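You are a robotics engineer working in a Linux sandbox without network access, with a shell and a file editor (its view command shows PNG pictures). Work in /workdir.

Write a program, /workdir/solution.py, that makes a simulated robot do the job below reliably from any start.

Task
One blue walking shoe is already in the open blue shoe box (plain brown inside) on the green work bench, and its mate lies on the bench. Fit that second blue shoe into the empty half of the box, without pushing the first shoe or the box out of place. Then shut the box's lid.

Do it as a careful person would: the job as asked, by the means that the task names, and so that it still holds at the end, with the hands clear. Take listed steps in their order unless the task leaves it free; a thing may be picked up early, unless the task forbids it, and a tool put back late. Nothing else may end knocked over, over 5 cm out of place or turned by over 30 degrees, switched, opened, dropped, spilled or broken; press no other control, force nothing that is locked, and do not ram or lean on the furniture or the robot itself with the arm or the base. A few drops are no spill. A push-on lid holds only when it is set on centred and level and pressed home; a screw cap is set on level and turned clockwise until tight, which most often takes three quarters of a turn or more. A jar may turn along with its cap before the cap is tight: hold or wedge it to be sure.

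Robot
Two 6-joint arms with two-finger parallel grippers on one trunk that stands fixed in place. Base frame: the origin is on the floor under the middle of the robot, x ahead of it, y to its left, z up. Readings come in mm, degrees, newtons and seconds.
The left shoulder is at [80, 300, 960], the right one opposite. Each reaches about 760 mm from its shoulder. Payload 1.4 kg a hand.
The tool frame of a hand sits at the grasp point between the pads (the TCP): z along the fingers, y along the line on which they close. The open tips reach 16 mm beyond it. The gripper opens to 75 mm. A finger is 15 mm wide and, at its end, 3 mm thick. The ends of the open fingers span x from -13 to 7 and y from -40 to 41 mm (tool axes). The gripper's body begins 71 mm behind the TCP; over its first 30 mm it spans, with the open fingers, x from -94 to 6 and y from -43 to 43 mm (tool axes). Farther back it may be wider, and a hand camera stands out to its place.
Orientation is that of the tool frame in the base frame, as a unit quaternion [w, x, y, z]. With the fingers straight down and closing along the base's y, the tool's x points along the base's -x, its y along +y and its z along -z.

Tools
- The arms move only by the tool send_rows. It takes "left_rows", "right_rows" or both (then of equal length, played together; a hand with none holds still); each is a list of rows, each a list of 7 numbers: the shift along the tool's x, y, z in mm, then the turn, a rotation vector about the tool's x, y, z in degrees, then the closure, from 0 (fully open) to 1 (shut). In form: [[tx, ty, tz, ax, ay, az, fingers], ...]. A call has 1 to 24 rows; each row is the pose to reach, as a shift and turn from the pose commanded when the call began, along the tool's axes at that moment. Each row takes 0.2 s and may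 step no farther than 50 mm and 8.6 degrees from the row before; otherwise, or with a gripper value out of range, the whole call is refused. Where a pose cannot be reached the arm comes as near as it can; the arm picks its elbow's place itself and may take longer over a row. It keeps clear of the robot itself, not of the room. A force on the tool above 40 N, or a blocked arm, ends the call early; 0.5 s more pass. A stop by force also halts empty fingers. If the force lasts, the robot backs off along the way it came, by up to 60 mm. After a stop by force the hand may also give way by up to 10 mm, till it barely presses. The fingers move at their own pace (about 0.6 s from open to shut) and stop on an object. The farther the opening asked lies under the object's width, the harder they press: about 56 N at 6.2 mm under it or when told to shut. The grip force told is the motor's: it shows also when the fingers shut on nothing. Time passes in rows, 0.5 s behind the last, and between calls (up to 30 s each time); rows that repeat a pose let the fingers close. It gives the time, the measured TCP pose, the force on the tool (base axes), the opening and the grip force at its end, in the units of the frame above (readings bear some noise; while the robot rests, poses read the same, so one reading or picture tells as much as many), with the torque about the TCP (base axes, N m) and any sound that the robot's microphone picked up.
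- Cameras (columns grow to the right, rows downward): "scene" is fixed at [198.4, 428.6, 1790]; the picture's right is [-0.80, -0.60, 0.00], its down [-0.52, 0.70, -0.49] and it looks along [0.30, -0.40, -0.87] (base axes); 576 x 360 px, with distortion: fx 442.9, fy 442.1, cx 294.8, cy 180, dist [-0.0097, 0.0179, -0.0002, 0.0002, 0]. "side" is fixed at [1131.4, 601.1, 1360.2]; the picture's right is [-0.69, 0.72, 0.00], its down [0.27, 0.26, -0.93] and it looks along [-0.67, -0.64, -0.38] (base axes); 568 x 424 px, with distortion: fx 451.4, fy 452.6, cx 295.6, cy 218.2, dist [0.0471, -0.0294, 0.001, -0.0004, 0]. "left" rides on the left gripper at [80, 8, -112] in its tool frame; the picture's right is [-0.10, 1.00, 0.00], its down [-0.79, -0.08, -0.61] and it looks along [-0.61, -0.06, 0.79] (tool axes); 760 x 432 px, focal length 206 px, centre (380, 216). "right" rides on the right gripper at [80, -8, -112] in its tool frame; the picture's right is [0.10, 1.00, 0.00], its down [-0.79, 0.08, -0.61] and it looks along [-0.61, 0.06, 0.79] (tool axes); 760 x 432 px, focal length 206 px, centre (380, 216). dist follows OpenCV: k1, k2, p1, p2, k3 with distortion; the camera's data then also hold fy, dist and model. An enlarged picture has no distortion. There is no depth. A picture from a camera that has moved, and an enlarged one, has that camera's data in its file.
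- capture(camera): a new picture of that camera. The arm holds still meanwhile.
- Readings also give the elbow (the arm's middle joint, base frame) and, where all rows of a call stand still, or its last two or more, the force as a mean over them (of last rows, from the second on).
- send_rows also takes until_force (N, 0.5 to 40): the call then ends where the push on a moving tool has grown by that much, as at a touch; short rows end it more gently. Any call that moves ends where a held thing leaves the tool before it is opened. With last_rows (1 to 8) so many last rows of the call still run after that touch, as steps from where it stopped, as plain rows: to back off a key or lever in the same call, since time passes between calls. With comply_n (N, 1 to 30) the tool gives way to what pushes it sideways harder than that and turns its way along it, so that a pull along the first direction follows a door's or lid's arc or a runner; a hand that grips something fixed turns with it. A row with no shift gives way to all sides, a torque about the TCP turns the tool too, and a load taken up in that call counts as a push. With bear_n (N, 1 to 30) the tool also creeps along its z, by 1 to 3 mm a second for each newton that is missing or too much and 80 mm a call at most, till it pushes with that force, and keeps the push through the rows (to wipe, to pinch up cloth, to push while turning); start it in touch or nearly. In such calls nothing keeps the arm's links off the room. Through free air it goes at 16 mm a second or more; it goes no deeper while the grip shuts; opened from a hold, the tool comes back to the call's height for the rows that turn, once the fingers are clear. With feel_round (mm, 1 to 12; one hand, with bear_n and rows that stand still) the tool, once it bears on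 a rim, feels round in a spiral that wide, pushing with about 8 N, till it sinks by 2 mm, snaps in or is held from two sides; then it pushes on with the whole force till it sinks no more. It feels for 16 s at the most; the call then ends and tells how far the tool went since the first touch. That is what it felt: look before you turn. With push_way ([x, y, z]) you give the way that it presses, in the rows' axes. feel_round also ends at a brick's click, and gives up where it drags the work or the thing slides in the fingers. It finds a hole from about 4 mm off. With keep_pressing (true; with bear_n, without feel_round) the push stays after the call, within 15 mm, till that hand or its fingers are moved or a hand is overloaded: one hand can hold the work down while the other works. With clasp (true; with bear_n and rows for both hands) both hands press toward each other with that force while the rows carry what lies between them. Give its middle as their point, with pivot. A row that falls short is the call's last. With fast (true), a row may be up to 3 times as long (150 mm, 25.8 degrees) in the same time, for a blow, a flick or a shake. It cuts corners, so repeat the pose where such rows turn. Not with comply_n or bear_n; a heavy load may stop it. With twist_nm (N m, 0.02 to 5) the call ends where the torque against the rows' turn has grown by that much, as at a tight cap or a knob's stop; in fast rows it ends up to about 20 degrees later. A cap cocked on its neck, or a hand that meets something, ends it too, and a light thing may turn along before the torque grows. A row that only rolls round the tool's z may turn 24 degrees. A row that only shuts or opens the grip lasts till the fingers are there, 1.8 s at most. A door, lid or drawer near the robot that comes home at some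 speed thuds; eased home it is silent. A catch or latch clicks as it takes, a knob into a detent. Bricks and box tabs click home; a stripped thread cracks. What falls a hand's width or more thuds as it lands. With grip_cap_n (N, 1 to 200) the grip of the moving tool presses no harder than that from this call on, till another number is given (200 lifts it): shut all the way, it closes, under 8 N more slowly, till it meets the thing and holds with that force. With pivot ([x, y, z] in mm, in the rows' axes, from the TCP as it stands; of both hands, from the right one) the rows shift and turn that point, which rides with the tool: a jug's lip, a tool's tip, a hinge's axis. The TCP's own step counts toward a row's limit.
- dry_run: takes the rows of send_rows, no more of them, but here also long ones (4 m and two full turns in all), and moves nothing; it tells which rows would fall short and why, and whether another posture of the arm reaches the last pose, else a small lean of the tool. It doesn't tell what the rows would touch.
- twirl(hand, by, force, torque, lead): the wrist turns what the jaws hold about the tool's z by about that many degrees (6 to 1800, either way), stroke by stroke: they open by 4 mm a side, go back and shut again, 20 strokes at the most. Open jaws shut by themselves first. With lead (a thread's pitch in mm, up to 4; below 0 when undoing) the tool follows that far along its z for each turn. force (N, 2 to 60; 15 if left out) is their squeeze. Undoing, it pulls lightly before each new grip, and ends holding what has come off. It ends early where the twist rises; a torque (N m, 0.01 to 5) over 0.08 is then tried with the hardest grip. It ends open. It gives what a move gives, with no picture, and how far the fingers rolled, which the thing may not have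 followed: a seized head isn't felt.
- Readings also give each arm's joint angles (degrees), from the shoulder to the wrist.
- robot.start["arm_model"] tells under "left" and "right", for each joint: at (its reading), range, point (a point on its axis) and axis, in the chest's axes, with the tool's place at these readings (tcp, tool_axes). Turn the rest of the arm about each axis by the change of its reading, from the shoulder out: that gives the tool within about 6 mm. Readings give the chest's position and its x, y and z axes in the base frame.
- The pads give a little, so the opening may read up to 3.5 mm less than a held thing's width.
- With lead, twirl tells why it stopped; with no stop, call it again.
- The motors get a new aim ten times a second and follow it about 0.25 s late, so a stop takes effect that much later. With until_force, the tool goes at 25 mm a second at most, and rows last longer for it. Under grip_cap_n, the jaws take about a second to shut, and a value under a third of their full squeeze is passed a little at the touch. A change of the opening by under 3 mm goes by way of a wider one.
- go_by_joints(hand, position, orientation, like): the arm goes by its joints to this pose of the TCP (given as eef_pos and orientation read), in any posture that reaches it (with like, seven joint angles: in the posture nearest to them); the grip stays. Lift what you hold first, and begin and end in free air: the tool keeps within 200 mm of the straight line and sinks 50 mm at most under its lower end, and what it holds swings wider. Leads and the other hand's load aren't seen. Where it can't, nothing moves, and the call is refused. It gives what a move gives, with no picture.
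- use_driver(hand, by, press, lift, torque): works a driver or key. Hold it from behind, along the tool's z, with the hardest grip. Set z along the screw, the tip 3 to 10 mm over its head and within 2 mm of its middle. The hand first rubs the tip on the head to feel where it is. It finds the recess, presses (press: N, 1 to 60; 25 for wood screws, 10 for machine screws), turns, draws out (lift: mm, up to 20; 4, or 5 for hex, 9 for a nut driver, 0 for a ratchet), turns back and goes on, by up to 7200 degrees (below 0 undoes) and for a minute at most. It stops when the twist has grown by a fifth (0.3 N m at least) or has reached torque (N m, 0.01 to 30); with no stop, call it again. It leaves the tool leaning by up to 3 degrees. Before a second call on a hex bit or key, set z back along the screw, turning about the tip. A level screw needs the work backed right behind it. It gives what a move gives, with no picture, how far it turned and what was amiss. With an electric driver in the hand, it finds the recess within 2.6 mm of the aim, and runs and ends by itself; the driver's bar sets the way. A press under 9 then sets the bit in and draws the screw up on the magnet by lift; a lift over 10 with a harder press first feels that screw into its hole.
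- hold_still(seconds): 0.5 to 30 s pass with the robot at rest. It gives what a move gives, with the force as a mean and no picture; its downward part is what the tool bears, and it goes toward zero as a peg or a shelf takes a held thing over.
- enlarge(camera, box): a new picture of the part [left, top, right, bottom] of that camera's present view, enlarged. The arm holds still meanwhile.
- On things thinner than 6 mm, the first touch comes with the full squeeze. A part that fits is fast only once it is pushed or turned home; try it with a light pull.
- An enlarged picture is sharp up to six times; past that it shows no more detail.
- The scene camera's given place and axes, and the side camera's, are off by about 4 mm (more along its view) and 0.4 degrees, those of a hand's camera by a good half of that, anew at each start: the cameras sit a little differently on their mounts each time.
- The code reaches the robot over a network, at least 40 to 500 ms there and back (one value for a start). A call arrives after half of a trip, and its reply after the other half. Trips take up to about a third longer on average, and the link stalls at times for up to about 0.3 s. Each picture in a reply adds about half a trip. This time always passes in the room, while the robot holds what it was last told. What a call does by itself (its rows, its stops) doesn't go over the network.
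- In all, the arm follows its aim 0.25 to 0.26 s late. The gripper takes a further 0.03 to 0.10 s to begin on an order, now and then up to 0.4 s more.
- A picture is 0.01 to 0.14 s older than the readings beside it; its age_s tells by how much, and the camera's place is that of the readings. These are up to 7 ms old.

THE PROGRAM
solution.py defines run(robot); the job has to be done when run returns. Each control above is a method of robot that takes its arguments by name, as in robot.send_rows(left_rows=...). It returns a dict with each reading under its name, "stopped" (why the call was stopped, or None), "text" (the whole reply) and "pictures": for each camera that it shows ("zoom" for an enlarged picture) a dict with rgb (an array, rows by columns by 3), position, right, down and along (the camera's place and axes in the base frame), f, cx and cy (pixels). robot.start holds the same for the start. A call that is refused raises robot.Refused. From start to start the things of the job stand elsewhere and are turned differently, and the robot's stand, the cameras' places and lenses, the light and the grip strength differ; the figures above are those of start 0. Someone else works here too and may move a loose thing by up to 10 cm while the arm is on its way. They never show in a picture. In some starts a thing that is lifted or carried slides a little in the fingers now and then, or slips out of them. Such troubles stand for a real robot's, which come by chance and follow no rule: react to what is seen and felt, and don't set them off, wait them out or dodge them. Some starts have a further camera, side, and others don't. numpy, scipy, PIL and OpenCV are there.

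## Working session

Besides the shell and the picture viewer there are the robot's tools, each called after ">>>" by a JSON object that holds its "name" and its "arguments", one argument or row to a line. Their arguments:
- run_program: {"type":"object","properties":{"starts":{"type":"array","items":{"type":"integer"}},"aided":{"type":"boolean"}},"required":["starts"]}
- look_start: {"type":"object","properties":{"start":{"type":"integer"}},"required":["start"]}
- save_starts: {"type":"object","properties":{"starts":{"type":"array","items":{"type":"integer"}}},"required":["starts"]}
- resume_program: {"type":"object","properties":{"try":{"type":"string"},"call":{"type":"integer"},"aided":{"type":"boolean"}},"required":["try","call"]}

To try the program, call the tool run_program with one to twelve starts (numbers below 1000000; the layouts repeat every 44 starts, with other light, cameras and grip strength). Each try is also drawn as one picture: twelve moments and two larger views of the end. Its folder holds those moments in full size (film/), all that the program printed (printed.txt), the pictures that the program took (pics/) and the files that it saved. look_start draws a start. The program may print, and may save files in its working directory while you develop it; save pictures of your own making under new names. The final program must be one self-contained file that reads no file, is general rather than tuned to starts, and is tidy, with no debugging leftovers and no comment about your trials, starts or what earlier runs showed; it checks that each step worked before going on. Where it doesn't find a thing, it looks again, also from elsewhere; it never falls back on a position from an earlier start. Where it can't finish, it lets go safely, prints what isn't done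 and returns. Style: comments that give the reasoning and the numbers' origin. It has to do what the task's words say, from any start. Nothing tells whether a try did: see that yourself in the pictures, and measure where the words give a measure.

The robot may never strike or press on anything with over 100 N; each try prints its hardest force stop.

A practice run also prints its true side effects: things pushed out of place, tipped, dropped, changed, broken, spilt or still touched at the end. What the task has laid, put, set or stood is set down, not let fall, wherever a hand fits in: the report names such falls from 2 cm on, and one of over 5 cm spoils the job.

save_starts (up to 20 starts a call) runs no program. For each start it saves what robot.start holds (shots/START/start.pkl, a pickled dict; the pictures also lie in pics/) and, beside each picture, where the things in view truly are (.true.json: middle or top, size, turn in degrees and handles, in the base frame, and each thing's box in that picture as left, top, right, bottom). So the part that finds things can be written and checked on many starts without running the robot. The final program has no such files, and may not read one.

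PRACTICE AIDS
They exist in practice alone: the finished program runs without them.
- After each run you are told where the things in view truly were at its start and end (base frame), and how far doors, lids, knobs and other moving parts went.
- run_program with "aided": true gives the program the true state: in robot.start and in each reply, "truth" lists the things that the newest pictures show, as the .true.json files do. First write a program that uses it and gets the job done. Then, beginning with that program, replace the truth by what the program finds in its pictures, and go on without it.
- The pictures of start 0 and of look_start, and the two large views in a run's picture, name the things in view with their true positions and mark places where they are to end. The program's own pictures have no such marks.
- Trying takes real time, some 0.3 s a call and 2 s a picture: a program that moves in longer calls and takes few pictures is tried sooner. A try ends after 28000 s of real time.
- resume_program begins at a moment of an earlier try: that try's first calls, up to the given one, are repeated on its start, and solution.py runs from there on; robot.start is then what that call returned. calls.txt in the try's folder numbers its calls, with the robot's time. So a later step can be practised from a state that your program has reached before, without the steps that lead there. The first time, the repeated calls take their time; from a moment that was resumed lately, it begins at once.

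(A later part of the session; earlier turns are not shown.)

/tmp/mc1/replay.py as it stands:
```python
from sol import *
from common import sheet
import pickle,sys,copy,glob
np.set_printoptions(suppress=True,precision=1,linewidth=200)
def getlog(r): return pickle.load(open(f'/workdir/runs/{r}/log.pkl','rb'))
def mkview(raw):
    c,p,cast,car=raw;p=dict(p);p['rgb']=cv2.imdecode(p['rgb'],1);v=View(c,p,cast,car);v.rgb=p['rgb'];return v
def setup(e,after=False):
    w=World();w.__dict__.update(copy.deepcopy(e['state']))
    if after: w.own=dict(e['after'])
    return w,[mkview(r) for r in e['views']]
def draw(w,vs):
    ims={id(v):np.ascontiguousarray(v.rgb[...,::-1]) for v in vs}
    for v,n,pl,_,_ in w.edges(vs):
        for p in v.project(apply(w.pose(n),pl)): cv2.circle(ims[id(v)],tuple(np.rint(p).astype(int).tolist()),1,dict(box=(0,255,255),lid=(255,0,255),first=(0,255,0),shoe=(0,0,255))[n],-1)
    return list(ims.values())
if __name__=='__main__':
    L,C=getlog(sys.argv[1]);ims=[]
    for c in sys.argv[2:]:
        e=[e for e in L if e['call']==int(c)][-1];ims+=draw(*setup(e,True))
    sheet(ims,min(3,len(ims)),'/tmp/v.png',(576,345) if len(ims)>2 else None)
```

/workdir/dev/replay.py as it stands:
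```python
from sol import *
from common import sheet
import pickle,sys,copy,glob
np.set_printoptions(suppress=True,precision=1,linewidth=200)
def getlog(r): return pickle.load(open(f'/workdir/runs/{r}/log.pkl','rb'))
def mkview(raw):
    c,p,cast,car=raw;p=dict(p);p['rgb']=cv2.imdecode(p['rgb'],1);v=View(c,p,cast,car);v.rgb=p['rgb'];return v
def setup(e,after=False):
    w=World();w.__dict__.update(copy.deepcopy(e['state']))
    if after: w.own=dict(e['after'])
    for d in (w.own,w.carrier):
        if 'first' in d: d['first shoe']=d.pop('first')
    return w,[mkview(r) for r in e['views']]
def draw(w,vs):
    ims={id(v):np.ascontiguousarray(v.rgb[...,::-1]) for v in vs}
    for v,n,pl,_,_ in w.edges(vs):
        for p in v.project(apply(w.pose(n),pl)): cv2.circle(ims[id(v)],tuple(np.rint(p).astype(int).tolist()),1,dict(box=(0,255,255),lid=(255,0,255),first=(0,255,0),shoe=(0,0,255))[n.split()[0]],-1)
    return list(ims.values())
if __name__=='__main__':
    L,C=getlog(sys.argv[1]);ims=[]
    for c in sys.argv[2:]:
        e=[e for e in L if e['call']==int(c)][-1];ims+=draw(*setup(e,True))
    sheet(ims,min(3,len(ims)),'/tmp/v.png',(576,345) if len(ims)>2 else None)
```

View /tmp/v.png

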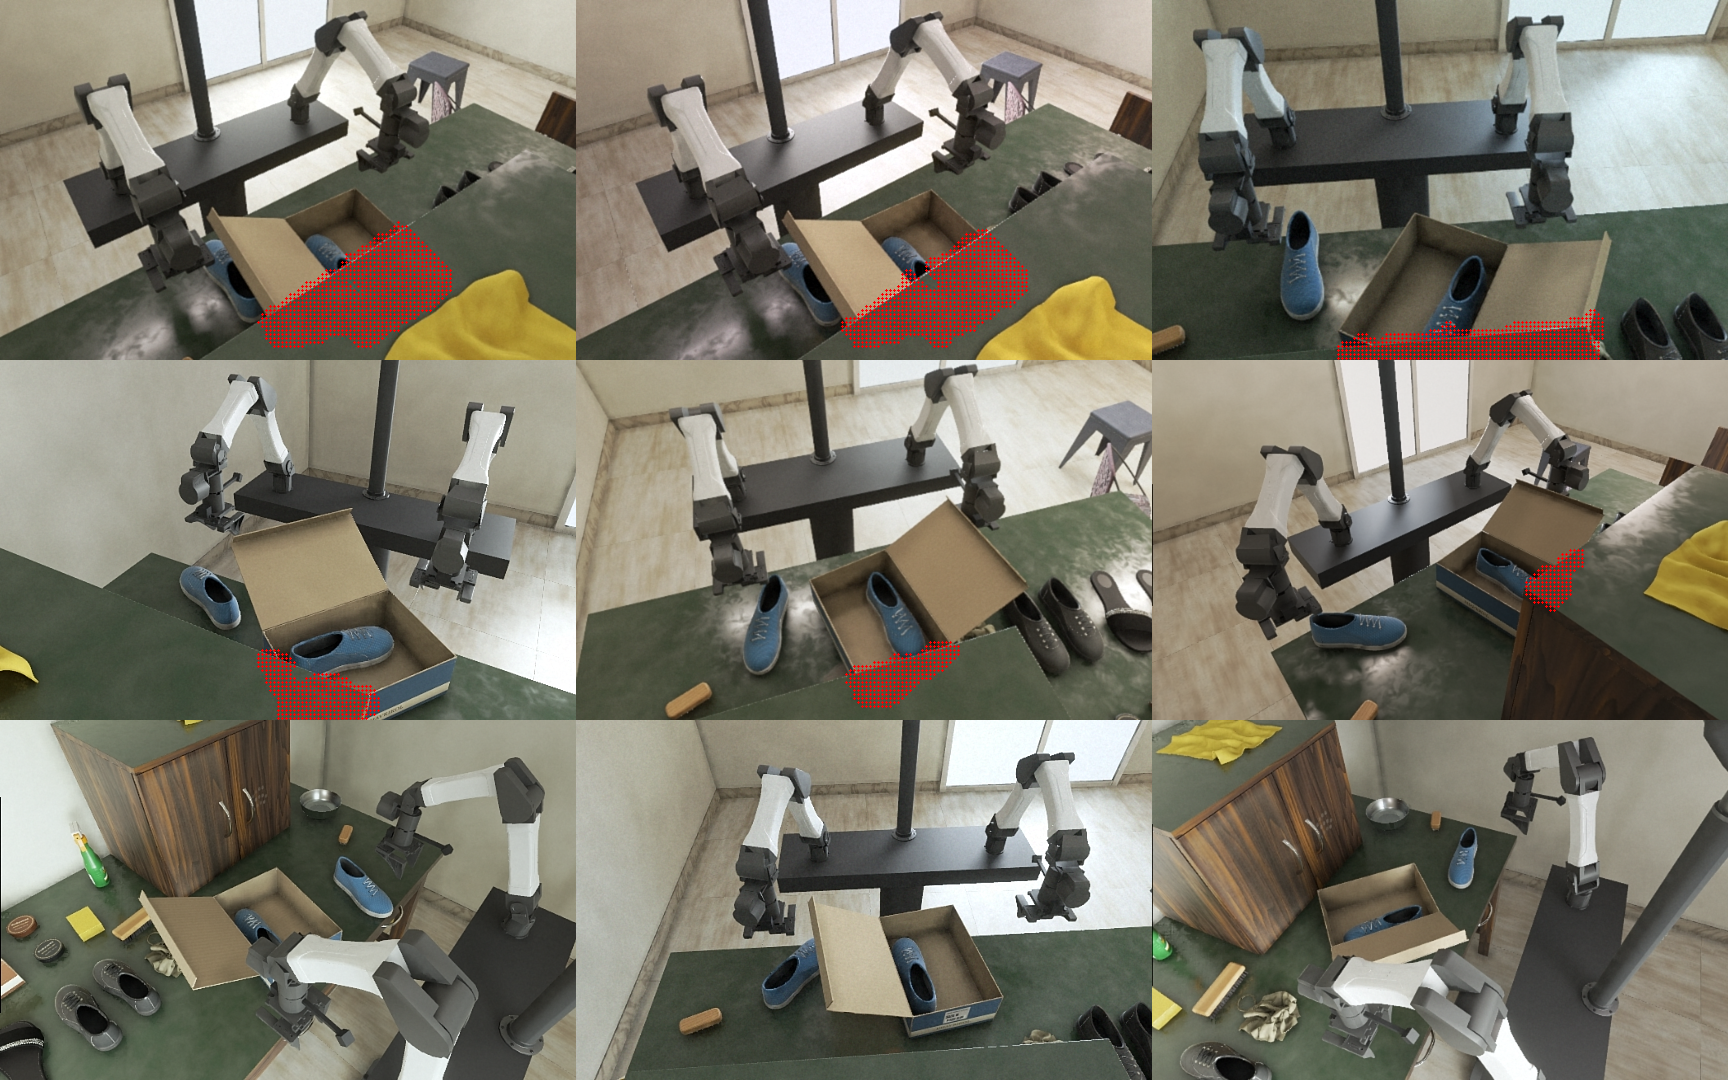

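```bash
cd /workdir/dev; grep -h "array" ../runs/0[2-3]*/dbg.txt | grep route | sed 's/.*array(\[//; s/\]).*//' | tr -d '. ' | sort -t, -k1,1n -k2,2n | uniq -c | awk '{printf "%s(%s) ",$2,$1}'; echo; cat src/e_plan.py
```

```text
330,-110(1) 355,-230(2) 355,-170(2) 355,-140(1) 355,-50(2) 380,-320(2) 380,-290(4) 380,-260(3) 380,-230(10) 380,-200(3) 380,-170(1) 380,-140(7) 380,130(2) 405,-470(2) 405,-290(1) 405,-260(6) 405,-230(3) 405,-140(1) 430,-350(2) 430,-320(2) 430,-260(1) 430,-200(4) 455,-410(1) 455,-320(2) 455,-260(1) 455,-230(4) 455,-200(2) 480,-320(1) 480,-290(1) 480,-170(3) 505,-380(1) 505,-230(2) 505,280(2) 530,-320(2) 530,-260(1) 530,-200(1) 530,-140(9) 530,-110(2) 555,-140(1) 580,-110(1) 580,40(1) 580,280(1) 605,10(1) 
# ---------------------------------------------------------------------------------------------
# Room to move
# ---------------------------------------------------------------------------------------------

FREE_RADIUS = 740.0     # the bench's front, which the robot is stood up to, is free of tall things
LOW_THINGS = 26.0       # brushes and cloths lie about; only fingers and the shoe go lower than they
ROOMY = 25.0            # clearance on long moves: the arm strays by up to 2 cm from its path
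WAY_STEP = 14.0         # ways are checked at steps of this much travel


def block_gaps(points, frame, blocks):
    """How far each point lies outside the nearest of these blocks."""
    local = frame[:3, :3].T @ (points.reshape(-1, 3) - place_of(frame)).T
    gaps = np.full(local.shape[1], np.inf)
    for low, high in np.array(blocks)[..., None]:
        outside = np.maximum(low - local, local - high)
        gaps = np.minimum(gaps, np.sqrt((np.maximum(outside, 0) ** 2).sum(0)) + np.minimum(outside.max(0), 0))
    return gaps.reshape(points.shape[:-1])


class Room:
    """What an arm has to keep clear of."""

    def __init__(self, blocks, outline, balls=None):
        self.blocks, self.balls = blocks, balls
        # Furniture stands behind the work, so all within the hull of robot and work is free of it.
        ring = apply(about(Z, np.arange(0, 360, 20)), [FREE_RADIUS * X])[:, 0]
        self.fence = ConvexHull(np.concatenate([ring, outline])[:, :2]).equations

    def around(self, balls):
        """A list of how far a set of balls is from touching each thing but the bench."""
        centres = balls[..., :3].reshape(-1, 3)
        gaps = [ROOMY - (centres[:, :2] @ self.fence[:, :2].T + self.fence[:, 2]).max(1)]
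        gaps += [block_gaps(centres, frame, blocks) for frame, blocks in self.blocks]
        if self.balls is not None:
            gaps.append((cdist(centres, self.balls[:, :3]) - self.balls[:, 3]).min(1))
        return [(gap.reshape(balls.shape[:-1]) - balls[..., 3]).min(-1) for gap in gaps]

    def around_arm(self, hand, posture, gap):
        balls = arm_balls(hand, posture, gap)
        heights = balls[..., 2] - balls[..., 3] - BENCH_Z
        heights[..., FINGERS:] -= LOW_THINGS
        # Folded up, the hand and its camera come near the arm's own foot and upper arm.
        foot = moved_balls(shift(np.broadcast_to(arm_base(hand), np.shape(posture)[:-1] + (3,))), FOOT_BALLS)
        near, far = np.concatenate([foot, balls[..., -3:, :]], -2)[..., None, :], balls[..., None, FINGERS:HAND, :]
        folded = (length(near[..., :3] - far[..., :3]) - near[..., 3] - far[..., 3]).min((-1, -2))
        return self.around(balls) + [heights.min(-1), folded]

    def around_shoe(self, shoe):
        balls = moved_balls(shoe, SHOE_BALLS)
        return self.around(balls) + [(balls[..., 0] - balls[..., 3]).min(-1) - TRUNK_FRONT]

    def for_arm(self, hand, posture, gap):
        return np.min(self.around_arm(hand, posture, gap), 0)

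    def for_shoe(self, shoe):
        return np.min(self.around_shoe(shoe), 0)


def height_of(shoe):
    """Of the shoe's lowest point over the bench."""
    return apply(shoe, RIGHT_SHOE.points[::2])[..., 2].min(-1) - BENCH_Z


def shortfall(value, wanted, least):
    """A cost: nothing from `wanted` up, 1 at `least`, and out of the question below that."""
    return np.where(value < least, np.inf, (np.maximum(wanted - value, 0) / (wanted - least)) ** 2)


def pose_cost(room, hand, tools, gap, wanted=ROOMY, least=4.0):
    """How hard it is for the arm to stand at these tool poses."""
    postures = posture_for(hand, tools)
    cost = shortfall(slack_of(postures), 16, 2)
    reached = np.isfinite(cost)
    if reached.any():
        cost[reached] += 2 * shortfall(room.for_arm(hand, postures[reached], gap), wanted, least)
    return cost


def joint_steps(first, last, step):
    return np.linspace(first, last, int(travel(first, last) / step) + 2)


def spaced(way, steps, spacing):
    """Postures at an even spacing along a way, given the length of each of its steps."""
    along = np.r_[0, np.cumsum(steps)]
    marks = np.linspace(0, along[-1], int(along[-1] / spacing) + 2)
    return np.stack([np.interp(marks, along, joint) for joint in way.T], 1)


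class WayFinder:
    """Finds a way between two postures.  `gaps` gives, for some postures, a row of clearances for each obstacle."""

    def __init__(self, gaps, first, last, random):
        self.gaps, self.random = gaps, random
        self.ends = np.array([first, last])
        self.at_ends = gaps(self.ends)
        self.low = np.maximum(self.ends.min(0) - 50, LOWEST + 3)
        self.high = np.minimum(self.ends.max(0) + 50, HIGHEST - 3)

    def find(self):
        for margin in (1.4 * ROOMY, 0.9 * ROOMY, 0.5 * ROOMY):
            way = self.any_way(margin)
            if way is not None:
                return self.eased(self.shortened(way, margin), margin)
        raise Trouble("there is no free way for the arm")

    def blocked(self, postures, margin):
        # An end may lie close to an obstacle; the way then has to draw away from that one.
        near_end = (self.at_ends[:, None] - 1.5 + 0.08 * travel(postures[:, None], self.ends)).min(-1)
        return (self.gaps(postures) < np.minimum(margin, near_end)).any(0)

    def any_way(self, margin):
        """The straight way, or else where trees of ways that grow from both ends meet."""
        def grow(tree, target):
            way = tree[travel(np.array([way[-1] for way in tree]), target).argmin()]
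            steps = joint_steps(way[-1], target, WAY_STEP)
            free = np.argmax(np.r_[self.blocked(steps, margin), True])
            tree.append(np.concatenate([way, steps[1:free if free == len(steps) else free * 3 // 4]]))
            return tree[-1][-1]

        trees = [[self.ends[:1]], [self.ends[1:]]]
        if np.allclose(grow(trees[0], self.ends[1]), self.ends[1]):
            return trees[0][-1]
        for count in range(700):
            one, other = trees[count % 2], trees[1 - count % 2]
            target = self.random.uniform(self.low, self.high)
            # Every other target lies close to the tree, so that it finds its way out of a tight corner.
            if count % 4 > 1:
                target = one[self.random.integers(len(one))][-1] + self.random.normal(0, 60, 6) / MM_PER_DEGREE
            reached = grow(one, target.clip(self.low, self.high))
            if np.allclose(grow(other, reached), reached):
                return np.concatenate([trees[0][-1], trees[1][-1][::-1]])
        return None

    def shortened(self, way, margin):
        """Straightens pieces of a way at random, in some of the joints at a time."""
        for _ in range(250):
            start, end = np.sort(self.random.integers(-3, len(way) + 3, 2).clip(0, len(way) - 1))
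            piece = way[start:end + 1]
            straight = np.where(self.random.random(6) < 0.6, np.linspace(piece[0], piece[-1], len(piece)), piece)
            if not np.allclose(straight, piece) and not self.blocked(straight, margin).any():
                piece[:] = straight
        return way

    def eased(self, way, margin):
        """Lets a way settle like a rubber band that all obstacles within twice the roomy distance repel."""
        probes = np.concatenate([np.zeros((1, 6)), np.diag(1 / MM_PER_DEGREE)])
        best = np.inf, way
        for _ in range(40):
            way = spaced(way, travel(way[:-1], way[1:]), WAY_STEP)
            strain = 1 + ((np.maximum(2 * ROOMY - self.gaps(way[:, None] + probes), 0) / 15) ** 3).sum(0)
            cost = strain[:, 0].mean() * travel(way[:-1], way[1:]).sum()
            if cost < best[0] and not self.blocked(way, margin).any():
                best = cost, way.copy()
            # The smoothing below pulls a bend in by a quarter of the step squared over its radius.
            push = WAY_STEP ** 2 / 4 * np.log(strain[1:-1, :1] / strain[1:-1, 1:]) / MM_PER_DEGREE
            way[1:-1] = (way[1:-1] + push).clip(np.minimum(self.low, way[1:-1]), np.maximum(self.high, way[1:-1]))
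            way[1:-1] = (way[:-2] + 2 * way[1:-1] + way[2:]) / 4
        return best[1]


# ---------------------------------------------------------------------------------------------
# Ways to hold the shoe and to bring it into the box
# ---------------------------------------------------------------------------------------------

PINCH_GAP = 42.0        # open so far, the inner finger goes down the middle of the 46 mm opening
RELEASE_GAP = 24.0      # frees the wall by 8 mm a side, and keeps the outer finger off the box
PINCH_HEIGHT = 46.0     # 20 mm under the collar's edge, so that the shoe may slide and still be held
WALL_OUT = 29.0         # there the wall stands so far from the shoe's middle
ABOVE_PINCH = 60.0      # from here the fingertips clear the collar by 12 mm
WALL_LEAN = 7.0         # the collar's wall leans in by this much where the pads meet it


def wall_pinch(wall, facing, slope, x, lean):
    """The tool, in the shoe's frame, with the collar's left (1) or right (-1) wall between its pads.

    The hand's camera is toward the heel (facing 0) or the toe (180), and the hand slopes that way.
    It leans over the opening by `lean`; leaning far, it moves out to keep off the other wall.
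    """
    on_wall = shift([x, WALL_OUT * wall - 1, PINCH_HEIGHT]) @ about(X, lean * wall)
    return on_wall @ shift(np.clip(lean - 16, 0, 8) * wall * Y) @ about(Z, facing) @ about(Y, 180 - slope)


# The x of the pinch, by facing and slope.  A finger is a wedge of 47 degrees, and between its edges there
# is just this much play in the 95 mm from the collar's heel to its tongue; with a slope under 0, none.
PINCH_PLACES = {0: {0: [-78], 15: [-72, -58], 25: [-72, -52], 35: [-72, -52], 45: [-66, -48], 52: [-54]},
                180: {0: [-38], 15: [-58, -38], 25: [-58, -38], 35: [-60, -43], 43: [-62, -50], 50: [-63]}}
HOLD_KINDS = np.array([(wall, facing, slope, x) for wall in (1, -1) for facing, by_slope in PINCH_PLACES.items()
                       for slope, places in by_slope.items() for x in places])
# The shoe rocks into line as the pads close, so each hold can be taken with several leans.  A hand that
# leans more than the wall reaches farther; one that leans outward can take a shoe that lies on its side.
LEANS, LEAN_DRAWBACKS = (WALL_LEAN, 22, 35, -25), np.array([0, 0.6, 4, 4])
PINCHES = np.array([[wall_pinch(*kind, lean) for lean in LEANS] for kind in HOLD_KINDS])
HOLDS = inverse(PINCHES[:, 0])      # the shoe in the tool's frame


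def above(shoe, pinch):
    """Where the tool waits before it comes down over the collar, in the plane of its pads."""
    across = pinch[..., :3, 1]
    upward = Z - across * across[..., 2:]
    return shoe @ shift(ABOVE_PINCH * upward / upward[..., 2:]) @ pinch


def outward_axis(hand, tool):
    """Turned about this level axis through its TCP, the tool reaches farther: the wrist nears the shoulder."""
    axis = np.cross(place_of(tool) - arm_base(hand), Z)
    return axis / length(axis)[..., None]


def pinch_cost(room, hand, shoe, pinches, give=0.0):
    """How hard it is to take the shoe up, or to set it down, at these poses with these pinches.

    Over the collar, where the arm reaches less far, the tool is turned outward by `give`.
    """
    waiting = above(shoe, pinches)
    waiting = turned_in_place(waiting, give * outward_axis(hand, waiting))
    return np.maximum(pose_cost(room, hand, shoe @ pinches, PINCH_GAP), pose_cost(room, hand, waiting, PINCH_GAP))


# Ways down into the box: the shoe's roll, then its place along the box and its lean at the bottom,
# and the same over the rim.  Higher up the arm reaches less far, so it may have to lean more there.
DESCENTS = np.array([row for row in grid((0, 9, 18), (-10, 0, 10), (0, 5), (-24, -12, 0, 12, 24), (0, 8, 16, 26))
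                     if row[4] >= row[2]])
DESCENT_DRAWBACK = (np.abs(DESCENTS) / [22, 100, 25, 250, 60]).sum(1)       # landing level matters most
DESCENT_STEPS = 9
OVER_RIM = 24.0         # more than the arm sags under the shoe


def pitched(poses):
    """Each pose, and the same with toe or heel first: a shoe that has turned in the fingers may not land level."""
    return np.array(poses)[:, None] @ about(Y, [0, 6, -6, 12, -12])


def descent(room, hand, hold, goal):
    """The cost and the tool poses of the best way down to `goal`, for a shoe at `hold` in the tool."""
    floor = goal[2, 3] - BENCH_Z
    top = BOX_H + OVER_RIM if floor > 0 else ABOVE_PINCH
    level = goal @ inverse(hold)
    outward = outward_axis(hand, level)
    sideways = goal[:3, 0] * np.sign(goal[:3, 0] @ outward)
    roll, low_place, low_lean, high_place, high_lean = DESCENTS.T[:, :, None, None]
    part = np.linspace(1, 0, DESCENT_STEPS)[:, None]
    tools = shift((low_place + part * (high_place - low_place)) * goal[:3, 0]) @ level
    tools = turned_in_place(tools, roll * sideways + (low_lean + part * (high_lean - low_lean)) * outward)
    postures = posture_for(hand, tools[:, -1])
    usable = slack_of(postures) > 0
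    if not usable.any():
        return np.inf, None
    tools = tools[usable]
    tools = shift((floor + part * (top - floor) - height_of(tools @ hold)[..., None]) * Z) @ tools
    postures = posture_for(hand, tools)
    cost = DESCENT_DRAWBACK[usable] + tilt_of(goal) / 5 + 1.5 * shortfall(slack_of(postures).min(1), 14, 0)
    # Clearances are slow to reckon, so only the best ways so far are checked, for the shoe and then the arm.
    best = np.argsort(cost)[:90]
    if not np.isfinite(cost[best[0]]):
        return np.inf, None
    cost[best] += 3 * shortfall(room.for_shoe(tools[best] @ hold).min(1), 11, 0)
    best = best[np.argsort(cost[best])[:20]]
    cost[best] += 3 * shortfall(room.for_arm(hand, postures[best], RELEASE_GAP).min(1), 18, 0)
    index = best[np.argmin(cost[best])]
    return cost[index], tools[index]


def best_descent(room, hand, hold, goals):
    return min((descent(room, hand, hold, goal) for goal in goals), key=lambda found: found[0])


Route = namedtuple("Route", "cost hand pinch hold stop")    # `stop` is a pose on the bench, or None for the box
EXTRA_STEP = 1.5        # the cost of setting the shoe down once more, or of raising the lid first


def likeness(route):
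    """By hand and hold, and by lean: from 1 for the route's own pinch to little where the fingers are 20 mm off it."""
    alike = np.exp(-length(apply(PINCHES - route.pinch, FINGER_BALLS[:, :3])).mean(-1) / 15)
    return np.concatenate([alike * (hand == route.hand) for hand in SIDE])


def best_route(room, shoe, goals, spots, mistrust):
    """The first leg of the cheapest way into the box, with up to two stops at `spots` on the bench.

    `mistrust` is a further cost for each pinch, both to take the shoe up and to bring it into the box.
    """
    def costs(poses, leans, give=0.0):
        """By pose, by hand and hold, and by lean."""
        by_hand = [pinch_cost(room, hand, poses[:, None, None], PINCHES[:, :leans], give) for hand in SIDE]
        return np.concatenate(by_hand, 1) + LEAN_DRAWBACKS[:leans] + give / 3

    by_lean = np.minimum(*(costs(shoe[None], len(LEANS), give)[0] for give in (0.0, 10.0))) + mistrust
    take = by_lean.min(1)
    if not np.isfinite(take).any():
        return Route(np.inf, None, None, None, None)
    onward = finish = mistrust[:, 0] + [best_descent(room, hand, hold, goals)[0] for hand in SIDE for hold in HOLDS]
    if (take + finish).min() > take.min() + EXTRA_STEP + finish.min() and len(spots):
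        there = np.concatenate([costs(part, 2) for part in np.array_split(spots, len(spots) // 50 + 1)])
        set_down = there[..., 0] + EXTRA_STEP + length(place_of(spots) - place_of(shoe))[:, None] / 750
        for _ in range(2):      # each pass allows one more stop
            by_stop = set_down + (there.min(2) + onward).min(1, keepdims=True)
            onward = np.minimum(finish, by_stop.min(0))
    best = np.argmin(take + onward)
    hand, kind = divmod(best, len(HOLDS))
    stop = spots[by_stop[:, best].argmin()] if onward[best] < finish[best] else None
    return Route(take[best] + onward[best], list(SIDE)[hand], PINCHES[kind, by_lean[best].argmin()], HOLDS[kind], stop)


# ---------------------------------------------------------------------------------------------
# Ways to swing the lid.  The box is so light that a hand holding the lid would drag it about, so
# the shut fingers only push on the lid's outer face, where it is free to slide and to give way.
# ---------------------------------------------------------------------------------------------

# Where the fingertip goes, as x and the distance from the hinge: some 25 mm inside the lid's edges.
PUSH_POINTS = np.concatenate([grid((-131, 131), (75, 100, 130, 160, 187)), grid((-70, 0, 70), (187,))])
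# The hand's bearing against the line from its shoulder, its angle from straight up, and its roll.
PUSH_KIND_STEPS = (15, 12, 30)
PUSH_KINDS = grid(range(-5, 6), range(5, 16), range(-4, 5)) * PUSH_KIND_STEPS
PUSH_TURNS = about(Z, PUSH_KINDS[:, 0]) @ about(Y, PUSH_KINDS[:, 1]) @ about(Z, PUSH_KINDS[:, 2])
FINGERTIP = np.array([-3.0, 0.0, 13.0])
STAND_OFF = 35.0        # the fingers begin and end so far from the lid
PUSH_STEP = 8.0         # degrees of the lid from one planned pose to the next
SOLID_LID = [((-BOX_X, -LID_DEPTH, -FLAP_DEPTH), (BOX_X, 0, 2))]    # too thick to pass between a finger's balls


def laid_on_lid(room, hand, tools, lid, height):
    """Moves tools, with their tips in the lid's plane, out till the fingers lie on it, and `height` more.

    Gives them with their costs.  Fingers that point away from the face meet the lid at its edge; if they
    do so steeply, it slides off them.
    """
    balls = moved_balls(inverse(lid) @ tools, hand_balls(hand, 0.0))
    x, y, z, radius = np.moveaxis(balls[:, :FINGERS], -1, 0)
    over_lid = (np.abs(x) < BOX_X + radius / 2) & (y > -LID_DEPTH - radius / 2)
    lift = np.where(over_lid, radius + 2 - z, 0).max(1)
    body = balls[:, FINGERS:]
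    body_gap = (block_gaps(body[..., :3] + lift[:, None, None] * Z, np.eye(4), SOLID_LID) - body[..., 3]).min(1)
    tools = shift(np.outer(lift + height, lid[:3, 2])) @ tools
    return tools, (pose_cost(room, hand, tools, 0.0, least=8.0) + shortfall(-lift, -10, -32)
                   + shortfall(body_gap, 18, 4))


def push_angles(first, last):
    """The lid's angle at each pose of a push; at the first and the last, the fingers stand off it."""
    return np.r_[first, np.linspace(first, last, int(abs(first - last) / PUSH_STEP) + 2), last]


def lid_push(room, hand, box, angles):
    """The cost and the tool poses of the best push through these angles of the lid."""
    lids = lid_frame(box, angles)
    heights = np.r_[STAND_OFF, np.zeros(len(lids) - 2), STAND_OFF]
    # From one pose to the next the hand may turn to a neighbouring kind.
    apart = length((PUSH_KINDS[:, None] - PUSH_KINDS) / PUSH_KIND_STEPS)
    turning = np.where(apart < 1.5, 0.4 * apart ** 2, np.inf)
    best = np.inf, None
    for x, radius in PUSH_POINTS:
        total, steps = np.zeros(len(PUSH_TURNS)), []
        for lid, height in zip(lids, heights):
            tip = place_of(lid @ shift([x, -radius, height]))
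            bearing = np.degrees(np.arctan2(*(tip - arm_base(hand))[1::-1]))
            tools = shift(tip) @ about(Z, bearing) @ PUSH_TURNS @ shift(-FINGERTIP)
            steps.append((tools, (total + turning).argmin(1)))
            total = (total + turning).min(1)
            alive = np.isfinite(total)
            if not alive.any():
                break
            tools[alive], costs = laid_on_lid(room, hand, tools[alive], lid, height)
            total[alive] += costs
        # Near the hinge a push takes more force, and an error of place makes more of an angle.
        cost, kind, way = total.min() / len(lids) + (50 / radius) ** 2, total.argmin(), []
        if cost < best[0]:
            for tools, came_from in steps[::-1]:
                way.insert(0, tools[kind])
                kind = came_from[kind]
            best = cost, np.array(way)
    return best
```

>>> {"name": "run_program", "arguments": {
  "starts": [941,105,936,484],
  "aided": true
}}

```text
start 941: the program ran to its end; ended at 644 s after 340 calls; force stops 0; side effects: none; picture: runs/037_start941/film.png
truly, at the start (base frame, mm): walking shoe middle [450.0, -194.0, 819.0], turned 177.0 degrees; blue shoe box top [600.0, 62.0, 783.0], turned 175.0 degrees; blue shoe box lid middle [581.0, -150.0, 948.0], turned to 150.0 degrees (shut 0.0, open 150.0); right bench drawer middle [456.0, -337.0, 662.0], slid to 0.0 (shut 0.0, open 330.0); sole brush middle [600.0, -403.0, 797.0], turned -70.0 degrees; middle bench drawer middle [456.0, 170.0, 662.0], slid to 0.0 (shut 0.0, open 330.0); olive duster middle [656.0, 284.0, 793.0], its own corners [[718.0, 346.0, 781.0], [599.0, 325.0, 782.0], [599.0, 255.0, 782.0], [720.0, 249.0, 782.0]], 36% lying open; school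 shoe middle [671.0, 425.0, 815.0], turned 4.0 degrees; blue shoe box middle [600.0, 62.0, 833.0], turned 175.0 degrees; walking shoe middle [592.0, 10.0, 823.0], turned 175.0 degrees; tie of the olive duster middle [755.0, 280.0, 782.0]; school shoe middle [669.0, 535.0, 815.0], turned 4.0 degrees; dark shoe brush middle [830.0, 280.0, 799.0], turned -84.0 degrees; right small cupboard door middle [824.0, -269.0, 1002.0], turned to 0.0 degrees (shut 0.0, open 112.0); left bench drawer middle [456.0, 677.0, 662.0], slid to 0.0 (shut 0.0, open 330.0)
truly, at the end (base frame, mm): walking shoe middle [598.0, 114.0, 823.0], turned -3.0 degrees; blue shoe box top [600.0, 62.0, 783.0], turned 175.0 degrees; blue shoe box lid middle [601.0, 69.0, 887.0], turned to -0.0 degrees (shut 0.0, open 150.0)
truly, parts that move: blue shoe box lid turns from 0 (shut) to 150 (open) degrees: 150 at the start, -0 to 150 on the way, -0 at the end; right bench drawer slides from 0 (shut) to 330 (open) mm: 0 at the start, 0 to 0 on the way, 0 at the end; middle bench drawer slides from 0 (shut) to 330 (open) mm: 0 at the start, 0 to 0 on the way, 0 at the end; right small cupboard door turns from 0 (shut) to 112 (open) degrees: 0 at the start, 0 to 0 on the way, 0 at the end; left bench drawer slides from 0 (shut) to 330 (open) mm: 0 at the start, 0 to 0 on the way, 0 at the end; left small cupboard door turns from 0 (shut) to 112 (open) degrees: 0 at the start, 0 to 0 on the way, 0 at the end
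Looking again: the left arm did not get there (stopped in row 13 (left hand): the held thing left the tool; the commanded pose is now the measured one).
Looking again: the left arm did not get there (stopped in row 10 (left hand): the held thing left the tool; the commanded pose is now the measured one).
Done: both shoes are in the box, and its lid is shut.

start 105: the program ran to its end; ended at 490 s after 242 calls; force stops 0; side effects: none; picture: runs/037_start105/film.png
truly, at the start (base frame, mm): walking shoe middle [450.0, -194.0, 819.0], turned 177.0 degrees; blue shoe box lid middle [581.0, -150.0, 948.0], turned to 150.0 degrees (shut 0.0, open 150.0); right bench drawer middle [456.0, -337.0, 662.0], slid to 0.0 (shut 0.0, open 330.0); sole brush middle [600.0, -403.0, 797.0], turned -70.0 degrees; middle bench drawer middle [456.0, 170.0, 662.0], slid to 0.0 (shut 0.0, open 330.0); olive duster middle [656.0, 284.0, 793.0], its own corners [[718.0, 346.0, 781.0], [599.0, 325.0, 782.0], [599.0, 255.0, 782.0], [720.0, 249.0, 782.0]], 36% lying open; school shoe middle [671.0, 425.0, 815.0], turned 4.0 degrees; blue shoe box middle [600.0, 62.0, 833.0], turned 175.0 degrees; walking shoe middle [592.0, 10.0, 823.0], turned 175.0 degrees; tie of the olive duster middle [755.0, 280.0, 782.0]; school shoe middle [669.0, 535.0, 815.0], turned 4.0 degrees; dark shoe brush middle [830.0, 280.0, 799.0], turned -84.0 degrees; right small cupboard door middle [824.0, -269.0, 1002.0], turned to 0.0 degrees (shut 0.0, open 112.0)
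truly, at the end (base frame, mm): walking shoe middle [603.0, 120.0, 823.0], turned 174.0 degrees; blue shoe box lid middle [601.0, 69.0, 887.0], turned to -0.0 degrees (shut 0.0, open 150.0)
truly, parts that move: blue shoe box lid turns from 0 (shut) to 150 (open) degrees: 150 at the start, -0 to 150 on the way, -0 at the end; right bench drawer slides from 0 (shut) to 330 (open) mm: 0 at the start, 0 to 0 on the way, 0 at the end; middle bench drawer slides from 0 (shut) to 330 (open) mm: 0 at the start, 0 to 0 on the way, 0 at the end; right small cupboard door turns from 0 (shut) to 112 (open) degrees: 0 at the start, 0 to 0 on the way, 0 at the end; left small cupboard door turns from 0 (shut) to 112 (open) degrees: 0 at the start, 0 to 0 on the way, 0 at the end
Done: both shoes are in the box, and its lid is shut.

start 936: the program ran to its end; ended at 157 s after 111 calls; force stops 0; side effects: none; picture: runs/037_start936/film.png
truly, at the start (base frame, mm): walking shoe middle [438.0, -221.0, 819.0], turned 5.0 degrees; blue shoe box top [567.0, 56.0, 783.0], turned -29.0 degrees; blue shoe box lid middle [671.0, 241.0, 948.0], turned to 150.0 degrees (shut 0.0, open 150.0); right bench drawer middle [506.0, -287.0, 662.0], slid to 0.0 (shut 0.0, open 330.0); middle bench drawer middle [506.0, 220.0, 662.0], slid to 0.0 (shut 0.0, open 330.0); sole brush middle [593.0, -480.0, 797.0], turned -70.0 degrees; walking shoe middle [595.0, 100.0, 823.0], turned -29.0 degrees; blue shoe box middle [567.0, 56.0, 833.0], turned -29.0 degrees; olive duster middle [706.0, 334.0, 793.0], its own corners [[768.0, 396.0, 781.0], [649.0, 375.0, 782.0], [649.0, 305.0, 782.0], [770.0, 299.0, 782.0]], 36% lying open; school shoe middle [721.0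, 475.0, 815.0], turned 4.0 degrees; tie of the olive duster middle [805.0, 330.0, 782.0]; school shoe middle [719.0, 585.0, 815.0], turned 4.0 degrees
truly, at the end (base frame, mm): walking shoe middle [539.0, 20.0, 823.0], turned -30.0 degrees; blue shoe box lid middle [564.0, 50.0, 887.0], turned to -0.0 degrees (shut 0.0, open 150.0)
truly, parts that move: blue shoe box lid turns from 0 (shut) to 150 (open) degrees: 150 at the start, -0 to 150 on the way, -0 at the end; right bench drawer slides from 0 (shut) to 330 (open) mm: 0 at the start, 0 to 0 on the way, 0 at the end; middle bench drawer slides from 0 (shut) to 330 (open) mm: 0 at the start, 0 to 0 on the way, 0 at the end; left small cupboard door turns from 0 (shut) to 112 (open) degrees: 0 at the start, 0 to 0 on the way, 0 at the end; left bench drawer slides from 0 (shut) to 330 (open) mm: 0 at the start, 0 to 0 on the way, 0 at the end
Done: both shoes are in the box, and its lid is shut.

start 484: the program ran to its end; ended at 335 s after 220 calls; force stops 0; side effects: none; picture: runs/037_start484/film.png
truly, at the start (base frame, mm): walking shoe middle [576.0, -236.0, 819.0], turned -118.0 degrees; blue shoe box top [645.0, 181.0, 783.0], turned 142.0 degrees; blue shoe box lid middle [514.0, 14.0, 948.0], turned to 150.0 degrees (shut 0.0, open 150.0); walking shoe middle [610.0, 141.0, 823.0], turned 142.0 degrees; blue shoe box middle [645.0, 181.0, 833.0], turned 142.0 degrees; middle bench drawer middle [656.0, 320.0, 662.0], slid to 0.0 (shut 0.0, open 330.0); right bench drawer middle [656.0, -187.0, 662.0], slid to 0.0 (shut 0.0, open 330.0); sole brush middle [754.0, -380.0, 797.0], turned -70.0 degrees
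truly, at the end (base frame, mm): walking shoe middle [668.0, 224.0, 823.0], turned -38.0 degrees; blue shoe box lid middle [649.0, 186.0, 887.0], turned to -0.0 degrees (shut 0.0, open 150.0)
truly, parts that move: blue shoe box lid turns from 0 (shut) to 150 (open) degrees: 150 at the start, -0 to 150 on the way, -0 at the end; middle bench drawer slides from 0 (shut) to 330 (open) mm: 0 at the start, 0 to 0 on the way, 0 at the end; right bench drawer slides from 0 (shut) to 330 (open) mm: 0 at the start, 0 to 0 on the way, 0 at the end; right small cupboard door turns from 0 (shut) to 112 (open) degrees: 0 at the start, 0 to 0 on the way, 0 at the end; left small cupboard door turns from 0 (shut) to 112 (open) degrees: 0 at the start, 0 to 0 on the way, 0 at the end
Looking again: the right arm did not get there (stopped in row 3 (right hand): the held thing left the tool; the commanded pose is now the measured one).
Looking again: something is in the left hand's way.
Done: both shoes are in the box, and its lid is shut.
```

```bash
cd /workdir/dev; grep -v slid ../runs/037_start484/dbg.txt | cut -c1-180; echo; grep -v slid ../runs/037_start941/dbg.txt | cut -c1-180 | tail -62
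```

```text
  3 look box[-2.8 -0.2  0. ] lid+1 sc.bo=0.56/345
  6 look box[-2.6  2.4  0.2] lid+1 shoe[ 0.4  3.1 -0.   0.4  0. ] sc.bo=0.67/19 sc.sh=0.77/217
 12 look box[-2.6  0.9  0. ] lid+1 shoe[-0.6  3.9 -0.   0.6  0. ] sc.bo=0.53/461 sc.sh=0.75/211
route 9.7 right [-1,180,43,-50,7.0] (array([ 530., -290.]), 80) 295
route 2.6 right [1,180,43,-62,7.0] (array([ 530., -140.]), -80) 358
 19 look box[-5.1 -0.5  0.2] lid+1 shoe[-0.   6.  -0.   0.2  0. ] sc.bo=0.79/129 sc.sh=0.78/79 le.bo=0.55/47 le.sh=0.60/91
 22 see_lid 151 box[-6.1 -1.4  0.2] lid+1 shoe[-0.   6.3 -0.   0.2  0. ]
 54 see_lid 97 box[-4.1 -0.8  0.2] lid-1 shoe[1.1 5.1 0.  0.5 0. ]
 59 look box[-3.4 -0.4  0. ] lid+1 shoe[-0.8  3.9 -0.   0.6  0. ] sc.bo=0.86/271 sc.sh=0.75/211
route 2.6 right [1,180,43,-62,7.0] (array([ 530., -140.]), -80) 351
 65 look box[ 1.2  2.3 -1. ] lid+1 shoe[-5.7  2.  -0.   1.6  0. ] sc.bo=0.64/18 sc.sh=0.77/211 ri.bo=0.65/96 ri.sh=0.84/100
 69 look box[ 3.1  3.3 -1.2] lid+1 shoe[-6.5  2.  -0.   1.7  0. ] sc.bo=0.64/19 sc.sh=0.77/166 ri.bo=0.61/104 ri.sh=0.81/121
 74 Looking again: the right arm did not get there (stopped in row 3 (right hand): the held thing left the tool; the commanded pose is now the measured one).
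 78 look box[-2.4  0.6  0.2] lid+2 shoe[ 0.1  3.8  0.  -0.2  0. ] sc.bo=0.82/250 sc.sh=0.75/218
route 2.8 right [-1,180,43,-62,7.0] (array([ 530., -140.]), -80) 357
 84 look box[ 2.   2.8 -1. ] lid+1 shoe[-5.   2.3  0.   0.8  0. ] sc.bo=0.66/22 sc.sh=0.76/209 ri.bo=0.73/97 ri.sh=0.78/90
 88 look box[ 3.9  3.3 -1.4] lid+2 shoe[-6.8  2.3  0.   1.2  0. ] sc.bo=0.63/22 sc.sh=0.76/175 ri.bo=0.79/96 ri.sh=0.78/104
 96 look box[4.9 6.4 0. ] lid+0 shoe[ 1.4  6.2  4.   0.3 -0.2] sc.sh=0.79/168 ri.bo=0.77/72 ri.sh=0.57/57
100 look box[ 3.5  5.7 -0.1] lid+0 shoe[ 0.4  1.9  7.1  0.3 -0.6] sc.sh=0.76/128 ri.sh=0.69/35
111 look box[-1.1  2.7  0.1] lid+1 shoe[-0.2  4.1  0.   0.2  0. ] sc.bo=0.85/249 sc.sh=0.74/153
route 0.8 left [-1,0,45,-66,7.0] None 363
118 look box[-1.1  1.5  0.5] lid+0 shoe[ 1.6  3.3  0.  -0.3  0. ] sc.bo=0.53/30 sc.sh=0.74/145 le.sh=0.68/124
125 look box[-1.6  0.9  0.7] lid+0 shoe[ 2.2  3.5  0.  -0.3  0. ] sc.bo=0.50/28 sc.sh=0.75/147 le.sh=0.71/119
126 Looking again: something is in the left hand's way.
131 look box[-2.6  0.8  0.1] lid+1 shoe[-0.3  4.5  0.   0.3  0. ] sc.bo=0.84/240 sc.sh=0.72/156
route 0.8 left [-1,0,45,-66,7.0] None 357
138 look box[-1.8  0.9  0.8] lid+0 shoe[ 2.7  3.5  0.  -0.5  0. ] sc.bo=0.50/26 sc.sh=0.75/146 le.sh=0.68/113
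145 look box[-1.9  0.7  0.7] lid+0 shoe[ 2.5  3.5  0.  -0.4  0. ] sc.bo=0.50/28 sc.sh=0.74/146 le.sh=0.72/120
156 look box[-1.4  2.   1. ] lid+0 shoe[ 3.3  3.   6.3 -1.2  0.5] sc.sh=0.76/138 le.sh=0.73/106
161 look box[-2.3 -0.5  0. ] lid+2 shoe[ 0.8  0.9  2.4 -0.6  1.4] sc.bo=0.90/194 sc.sh=0.79/163 le.bo=0.49/61 le.sh=0.71/103
169 look box[-3.1 -0.2  0.1] lid+1 shoe[ 0.4  0.6  2.4 -1.2 -1.3] sc.bo=0.85/198 sc.sh=0.83/137 le.bo=0.48/71 le.sh=0.74/99
177 look box[-2.4 -1.6  0. ] lid+1 shoe[ 1.2  0.6  2.9 -1.2 -0.7] sc.bo=0.81/196 sc.sh=0.92/75 le.bo=0.86/147 le.sh=0.80/31
187 look box[-2.1 -1.   0.1] lid+0 shoe[ 2.6  2.   0.  -0.   0. ] sc.bo=0.81/182 sc.sh=0.92/68 le.bo=0.83/169 le.sh=0.57/16
190 look box[-3.3 -0.4  0.1] lid+1 shoe[ 2.7  2.5  0.  -0.1  0. ] sc.bo=0.87/194 sc.sh=0.89/76
192 see_lid 97 box[-3.3 -0.1  0.2] lid-1 shoe[ 3.8  2.8  0.  -0.1  0. ]
197 look box[-2.  -0.8  0.3] lid-1 shoe[3.7 2.6 0.  0.  0. ] sc.bo=0.80/118 sc.sh=0.90/46
200 see_lid 97 box[-1.5 -1.1  0.3] lid-1 shoe[ 3.7  2.7  0.  -0.   0. ]
# 211 ['heard: thud']
215 see_lid 1 box[-7.1  0.5  0. ] lid+1 shoe[-1.5  0.5  0.   0.3  0. ]
218 look box[-8.5  0.4  0.1] lid+1 shoe[-2.7 -0.4  0.   0.2  0. ] sc.bo=0.94/134
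220 see_lid 1 box[-7.6  1.   0. ] lid+1 shoe[-2.2  0.6  0.   0.2  0. ]
220 Done: both shoes are in the box, and its lid is shut.
cpu 92 calls 220

 19 look sc.bo=0.07/207 ri.bo=0.57/121
 23 look sc.bo=0.03/154
 29 look box[-5.4  2.7 -0. ] lid+1 sc.bo=0.03/154 ri.bo=0.71/94
 33 look box[-6.2  4.  -0. ] lid+1 sc.bo=0.03/161 ri.bo=0.72/94
 37 look box[-4.3  2.3 -0.2] lid+1 shoe[-3.6  0.5  0.   0.3  0. ] sc.sh=0.72/143
route 6.4 right [1,180,0,-38,-25] (array([ 355., -230.]), -60) 1238
route 2.2 right [1,180,15,-38,7.0] (array([ 430., -200.]), -60) 1345
 43 look box[ 2.1  0.8 -0. ] lid+1 shoe[3.4 0.1 0.  0.  0. ] sc.bo=0.37/74 sc.sh=0.72/67 ri.bo=0.58/71 ri.sh=0.62/90
 46 see_lid 151 box[ 4.6  0.3 -0. ] lid+1 shoe[ 4.2  0.  -0.  -0.   0. ]
 78 see_lid 102 box[ 3.2 -1.6 -0.2] lid+1 shoe[ 6.2 -0.6  0.   0.1  0. ]
 83 look box[ 4.4 -2.4 -0.1] lid+1 shoe[ 5.1 -0.6  0.  -0.   0. ] sc.bo=0.74/325 sc.sh=0.73/359
 86 look sc.bo=0.66/129 sc.sh=0.74/49
 92 look box[ 2.9 -3.5 -0.1] lid+1 shoe[ 4.3 -0.3 -0.   0.1  0. ] sc.bo=0.86/105 sc.sh=0.73/46 le.bo=0.79/114 le.sh=0.72/68
route 2.2 right [1,180,15,-58,7.0] (array([ 405., -140.]), 120) 1467
 99 look box[ 1.8 -1.3  0.1] lid+1 shoe[ 3.8 -0.8 -0.  -0.2  0. ] sc.bo=0.91/92 sc.sh=0.72/163 ri.bo=0.69/189 ri.sh=0.79/111
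104 look box[1.  1.8 0.3] lid-1 shoe[ 3.4  0.1 -0.  -0.4  0. ] sc.bo=0.90/89 sc.sh=0.70/161 ri.bo=0.87/190 ri.sh=0.79/122
114 look box[-0.2  2.8 -0. ] lid+2 shoe[ 1.3  1.7  4.2 -0.3 -0.6] sc.bo=0.82/103 sc.sh=0.65/90 ri.bo=0.85/193 ri.sh=0.70/117
118 look box[-0.1  1.4 -0.2] lid+1 shoe[ 1.2  0.1  1.6 -0.2 -0.2] sc.bo=0.89/101 sc.sh=0.75/146 ri.bo=0.91/114 ri.sh=0.75/129
129 look box[ 1.5 -1.3 -0.2] lid+1 shoe[ 3.2 -0.4  0.   0.   0. ] sc.bo=0.72/213 sc.sh=0.78/301
route 0.7 left [1,180,43,-50,7.0] None 1418
136 look box[-0.3 -4.4 -0.1] lid+1 shoe[ 3.1 -0.5  0.  -0.   0. ] sc.bo=0.81/126 sc.sh=0.78/177 le.sh=0.90/95
142 look box[-2.1 -5.8 -0.1] lid+1 shoe[ 2.9 -0.4  0.  -0.1  0. ] sc.bo=0.82/124 sc.sh=0.78/169 le.sh=0.92/99
151 look box[-5.7 -4.2 -0.1] lid+1 shoe[-4.7  3.  10.9  0.6 -1.3] sc.bo=0.85/116 sc.sh=0.78/158 le.sh=0.54/63
152 Looking again: the left arm did not get there (stopped in row 13 (left hand): the held thing left the tool; the commanded pose is now the measured one).
157 look box[ 0.8 -2.3  0. ] lid+1 shoe[ 148.8 -114.7  -19.   -37.9  -14. ] sc.bo=0.70/212 sc.sh=0.04/272
160 look sc.sh=0.40/226
163 look sc.sh=0.68/226
169 look box[0.9 3.  0.3] lid+3 shoe[ 7.6  3.4  6.1  0.2 -0.7] sc.sh=0.71/228 ri.bo=0.51/120 ri.sh=0.75/124
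route 3.0 right [1,180,25,-58,7.0] (array([ 405., -260.]), -80) 2281
176 look box[0.5 6.  0.3] lid+1 shoe[ 6.6  5.6  5.8  0.2 -1. ] sc.sh=0.71/156 ri.bo=0.93/56 ri.sh=0.86/111
181 look box[0.2 6.6 0.4] lid+1 shoe[ 8.3  5.6  4.5 -0.  -0.9] sc.sh=0.77/96 ri.bo=0.90/32 ri.sh=0.89/128
191 look box[0.2 6.6 0.4] lid+1 shoe[ 3.7  6.2  8.6 -0.5 -1.3] sc.sh=0.62/107 ri.sh=0.80/113
196 look box[-1.9  8.   1.5] lid-3 shoe[ 5.1  2.3  6.6 -0.9 -0.8] sc.bo=0.72/19 sc.sh=0.73/149 ri.bo=0.92/190 ri.sh=0.68/134
208 look box[ 3.4  0.  -0.1] lid+2 shoe[ 4.1 -0.3  0.   0.2  0. ] sc.bo=0.43/180 sc.sh=0.82/264
211 look sc.bo=0.44/152 sc.sh=0.82/38
route 1.3 left [-1,0,45,-66,7.0] None 1534
218 look box[-1.3 -2.7  0.2] lid+1 shoe[ 3.1  0.7  0.  -0.1  0. ] sc.bo=0.82/13 sc.sh=0.82/210 le.sh=0.78/117
223 look box[-2.2 -3.9  0.4] lid+1 shoe[ 4.   0.8 -0.  -0.3  0. ] sc.sh=0.82/202 le.sh=0.77/111
235 look box[-1.9 -3.1  0.3] lid+1 shoe[-0.   4.4 26.1  1.8 -0.1] sc.sh=0.75/183 le.sh=0.17/110
236 Looking again: the left arm did not get there (stopped in row 10 (left hand): the held thing left the tool; the commanded pose is now the measured one).
241 look box[ 2.4 -2.2 -0.1] lid+1 shoe[-46.6 -17.1   0.    5.    0. ] sc.bo=0.67/199 sc.sh=0.05/258
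244 look sc.bo=0.76/21 sc.sh=0.82/205
route 2.0 left [-1,0,35,-52,7.0] None 1217
251 look box[ 0.2 -5.7  0.3] lid+1 shoe[ 5.   0.3 -0.  -0.1  0. ] sc.bo=0.80/21 sc.sh=0.82/192 le.sh=0.75/137
255 look box[-1.  -6.5  0.3] lid+1 shoe[ 4.5  0.3  0.  -0.   0. ] sc.bo=0.71/18 sc.sh=0.82/175 le.sh=0.78/127
266 look box[-0.4 -5.3  0. ] lid-0 shoe[ 2.7  2.3 13.   0.6 -0.2] sc.sh=0.80/165 le.sh=0.73/121
271 look box[ 2.2 -5.9 -0. ] lid+1 shoe[ 5.  -1.   1.7 -0.8  0.9] sc.bo=0.38/85 sc.sh=0.80/67 le.bo=0.71/60 le.sh=0.80/125
277 look box[ 3.2 -5.7 -0.1] lid+1 shoe[ 6.3  0.3  1.5 -0.7 -0.9] sc.bo=0.43/93 sc.sh=0.79/65 le.bo=0.69/67 le.sh=0.77/119
285 look box[ 2.9 -4.8  0.1] lid+1 shoe[ 1.1  1.9  3.5 -0.3  0.4] sc.bo=0.59/87 sc.sh=0.67/22 le.bo=0.77/111 le.sh=0.80/124
295 look box[ 2.7 -6.3 -0. ] lid+1 shoe[-0.7 -0.3  0.   1.   0. ] sc.bo=0.52/106 sc.sh=0.70/21 le.bo=0.80/132 le.sh=0.68/121
298 look box[ 4.6 -4.6 -0.1] lid+1 shoe[ 5.1 -1.3  0.   1.   0. ] sc.bo=0.54/127 sc.sh=0.86/41
301 look sc.bo=0.65/101 sc.sh=0.65/52
303 see_lid 102
309 look box[ 1.3 -1.5 -0.3] lid+1 shoe[ 7.2 -2.7 -0.   1.7  0. ] sc.bo=0.57/76 sc.sh=0.87/32
313 look box[ 0.6 -0.9 -0.1] lid+1 shoe[ 6.4 -2.4 -0.   1.4  0. ] sc.bo=0.66/102 sc.sh=0.86/40
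316 see_lid 101 box[-0.5 -0.9 -0.3] lid+1 shoe[ 6.5 -3.1 -0.   1.5  0. ]
# 329 ['heard: thud']
334 see_lid -1 box[-0.9 -0.7 -0.1] lid-1 shoe[ 5.9 -2.9 -0.   1.4  0. ]
338 look box[-1.3 -0.2 -0.1] lid-1 shoe[ 5.5 -2.5 -0.   1.3  0. ] sc.bo=0.73/84
340 see_lid -1 box[-1.  -0.6 -0.2] lid-1 shoe[ 5.9 -2.9 -0.   1.4  0. ]
340 Done: both shoes are in the box, and its lid is shut.
cpu 276 calls 340
```

```bash
cd /workdir/dev; cat tr.py; python3 tr.py 037_start484 113 128; python3 tr.py 037_start484 138 150
```

```text
from replay import *
L,C=getlog(sys.argv[1]);last={}
for i,(n,k,c) in enumerate(C,1):
    if not int(sys.argv[2])<=i<=int(sys.argv[3]): continue
    o=['%s%s'%(t['name'][-3:],[round(x) for x in (*t['centre'],t['yaw'],t['tilt'])] if 'now' not in t else round(t['now'])) for t in sorted(c.get('truth',[]),key=lambda t:t['name']) if ('walking' in t['name'] or 'blue' in t['name']) and 'centre' in t]
    new=[x for x in o if x not in last];last.update({x:1 for x in o})
    if new: print(i,n[:4],' '.join(new).replace(', ',','))
113 send lid99 hoe[530,-142,819,-79,0]
114 send box[645,181,833,142,0] hoe[610,141,823,142,0]
138 capt box[645,181,833,142,0] lid99 hoe[530,-142,819,-79,0] hoe[610,141,823,142,0]
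```

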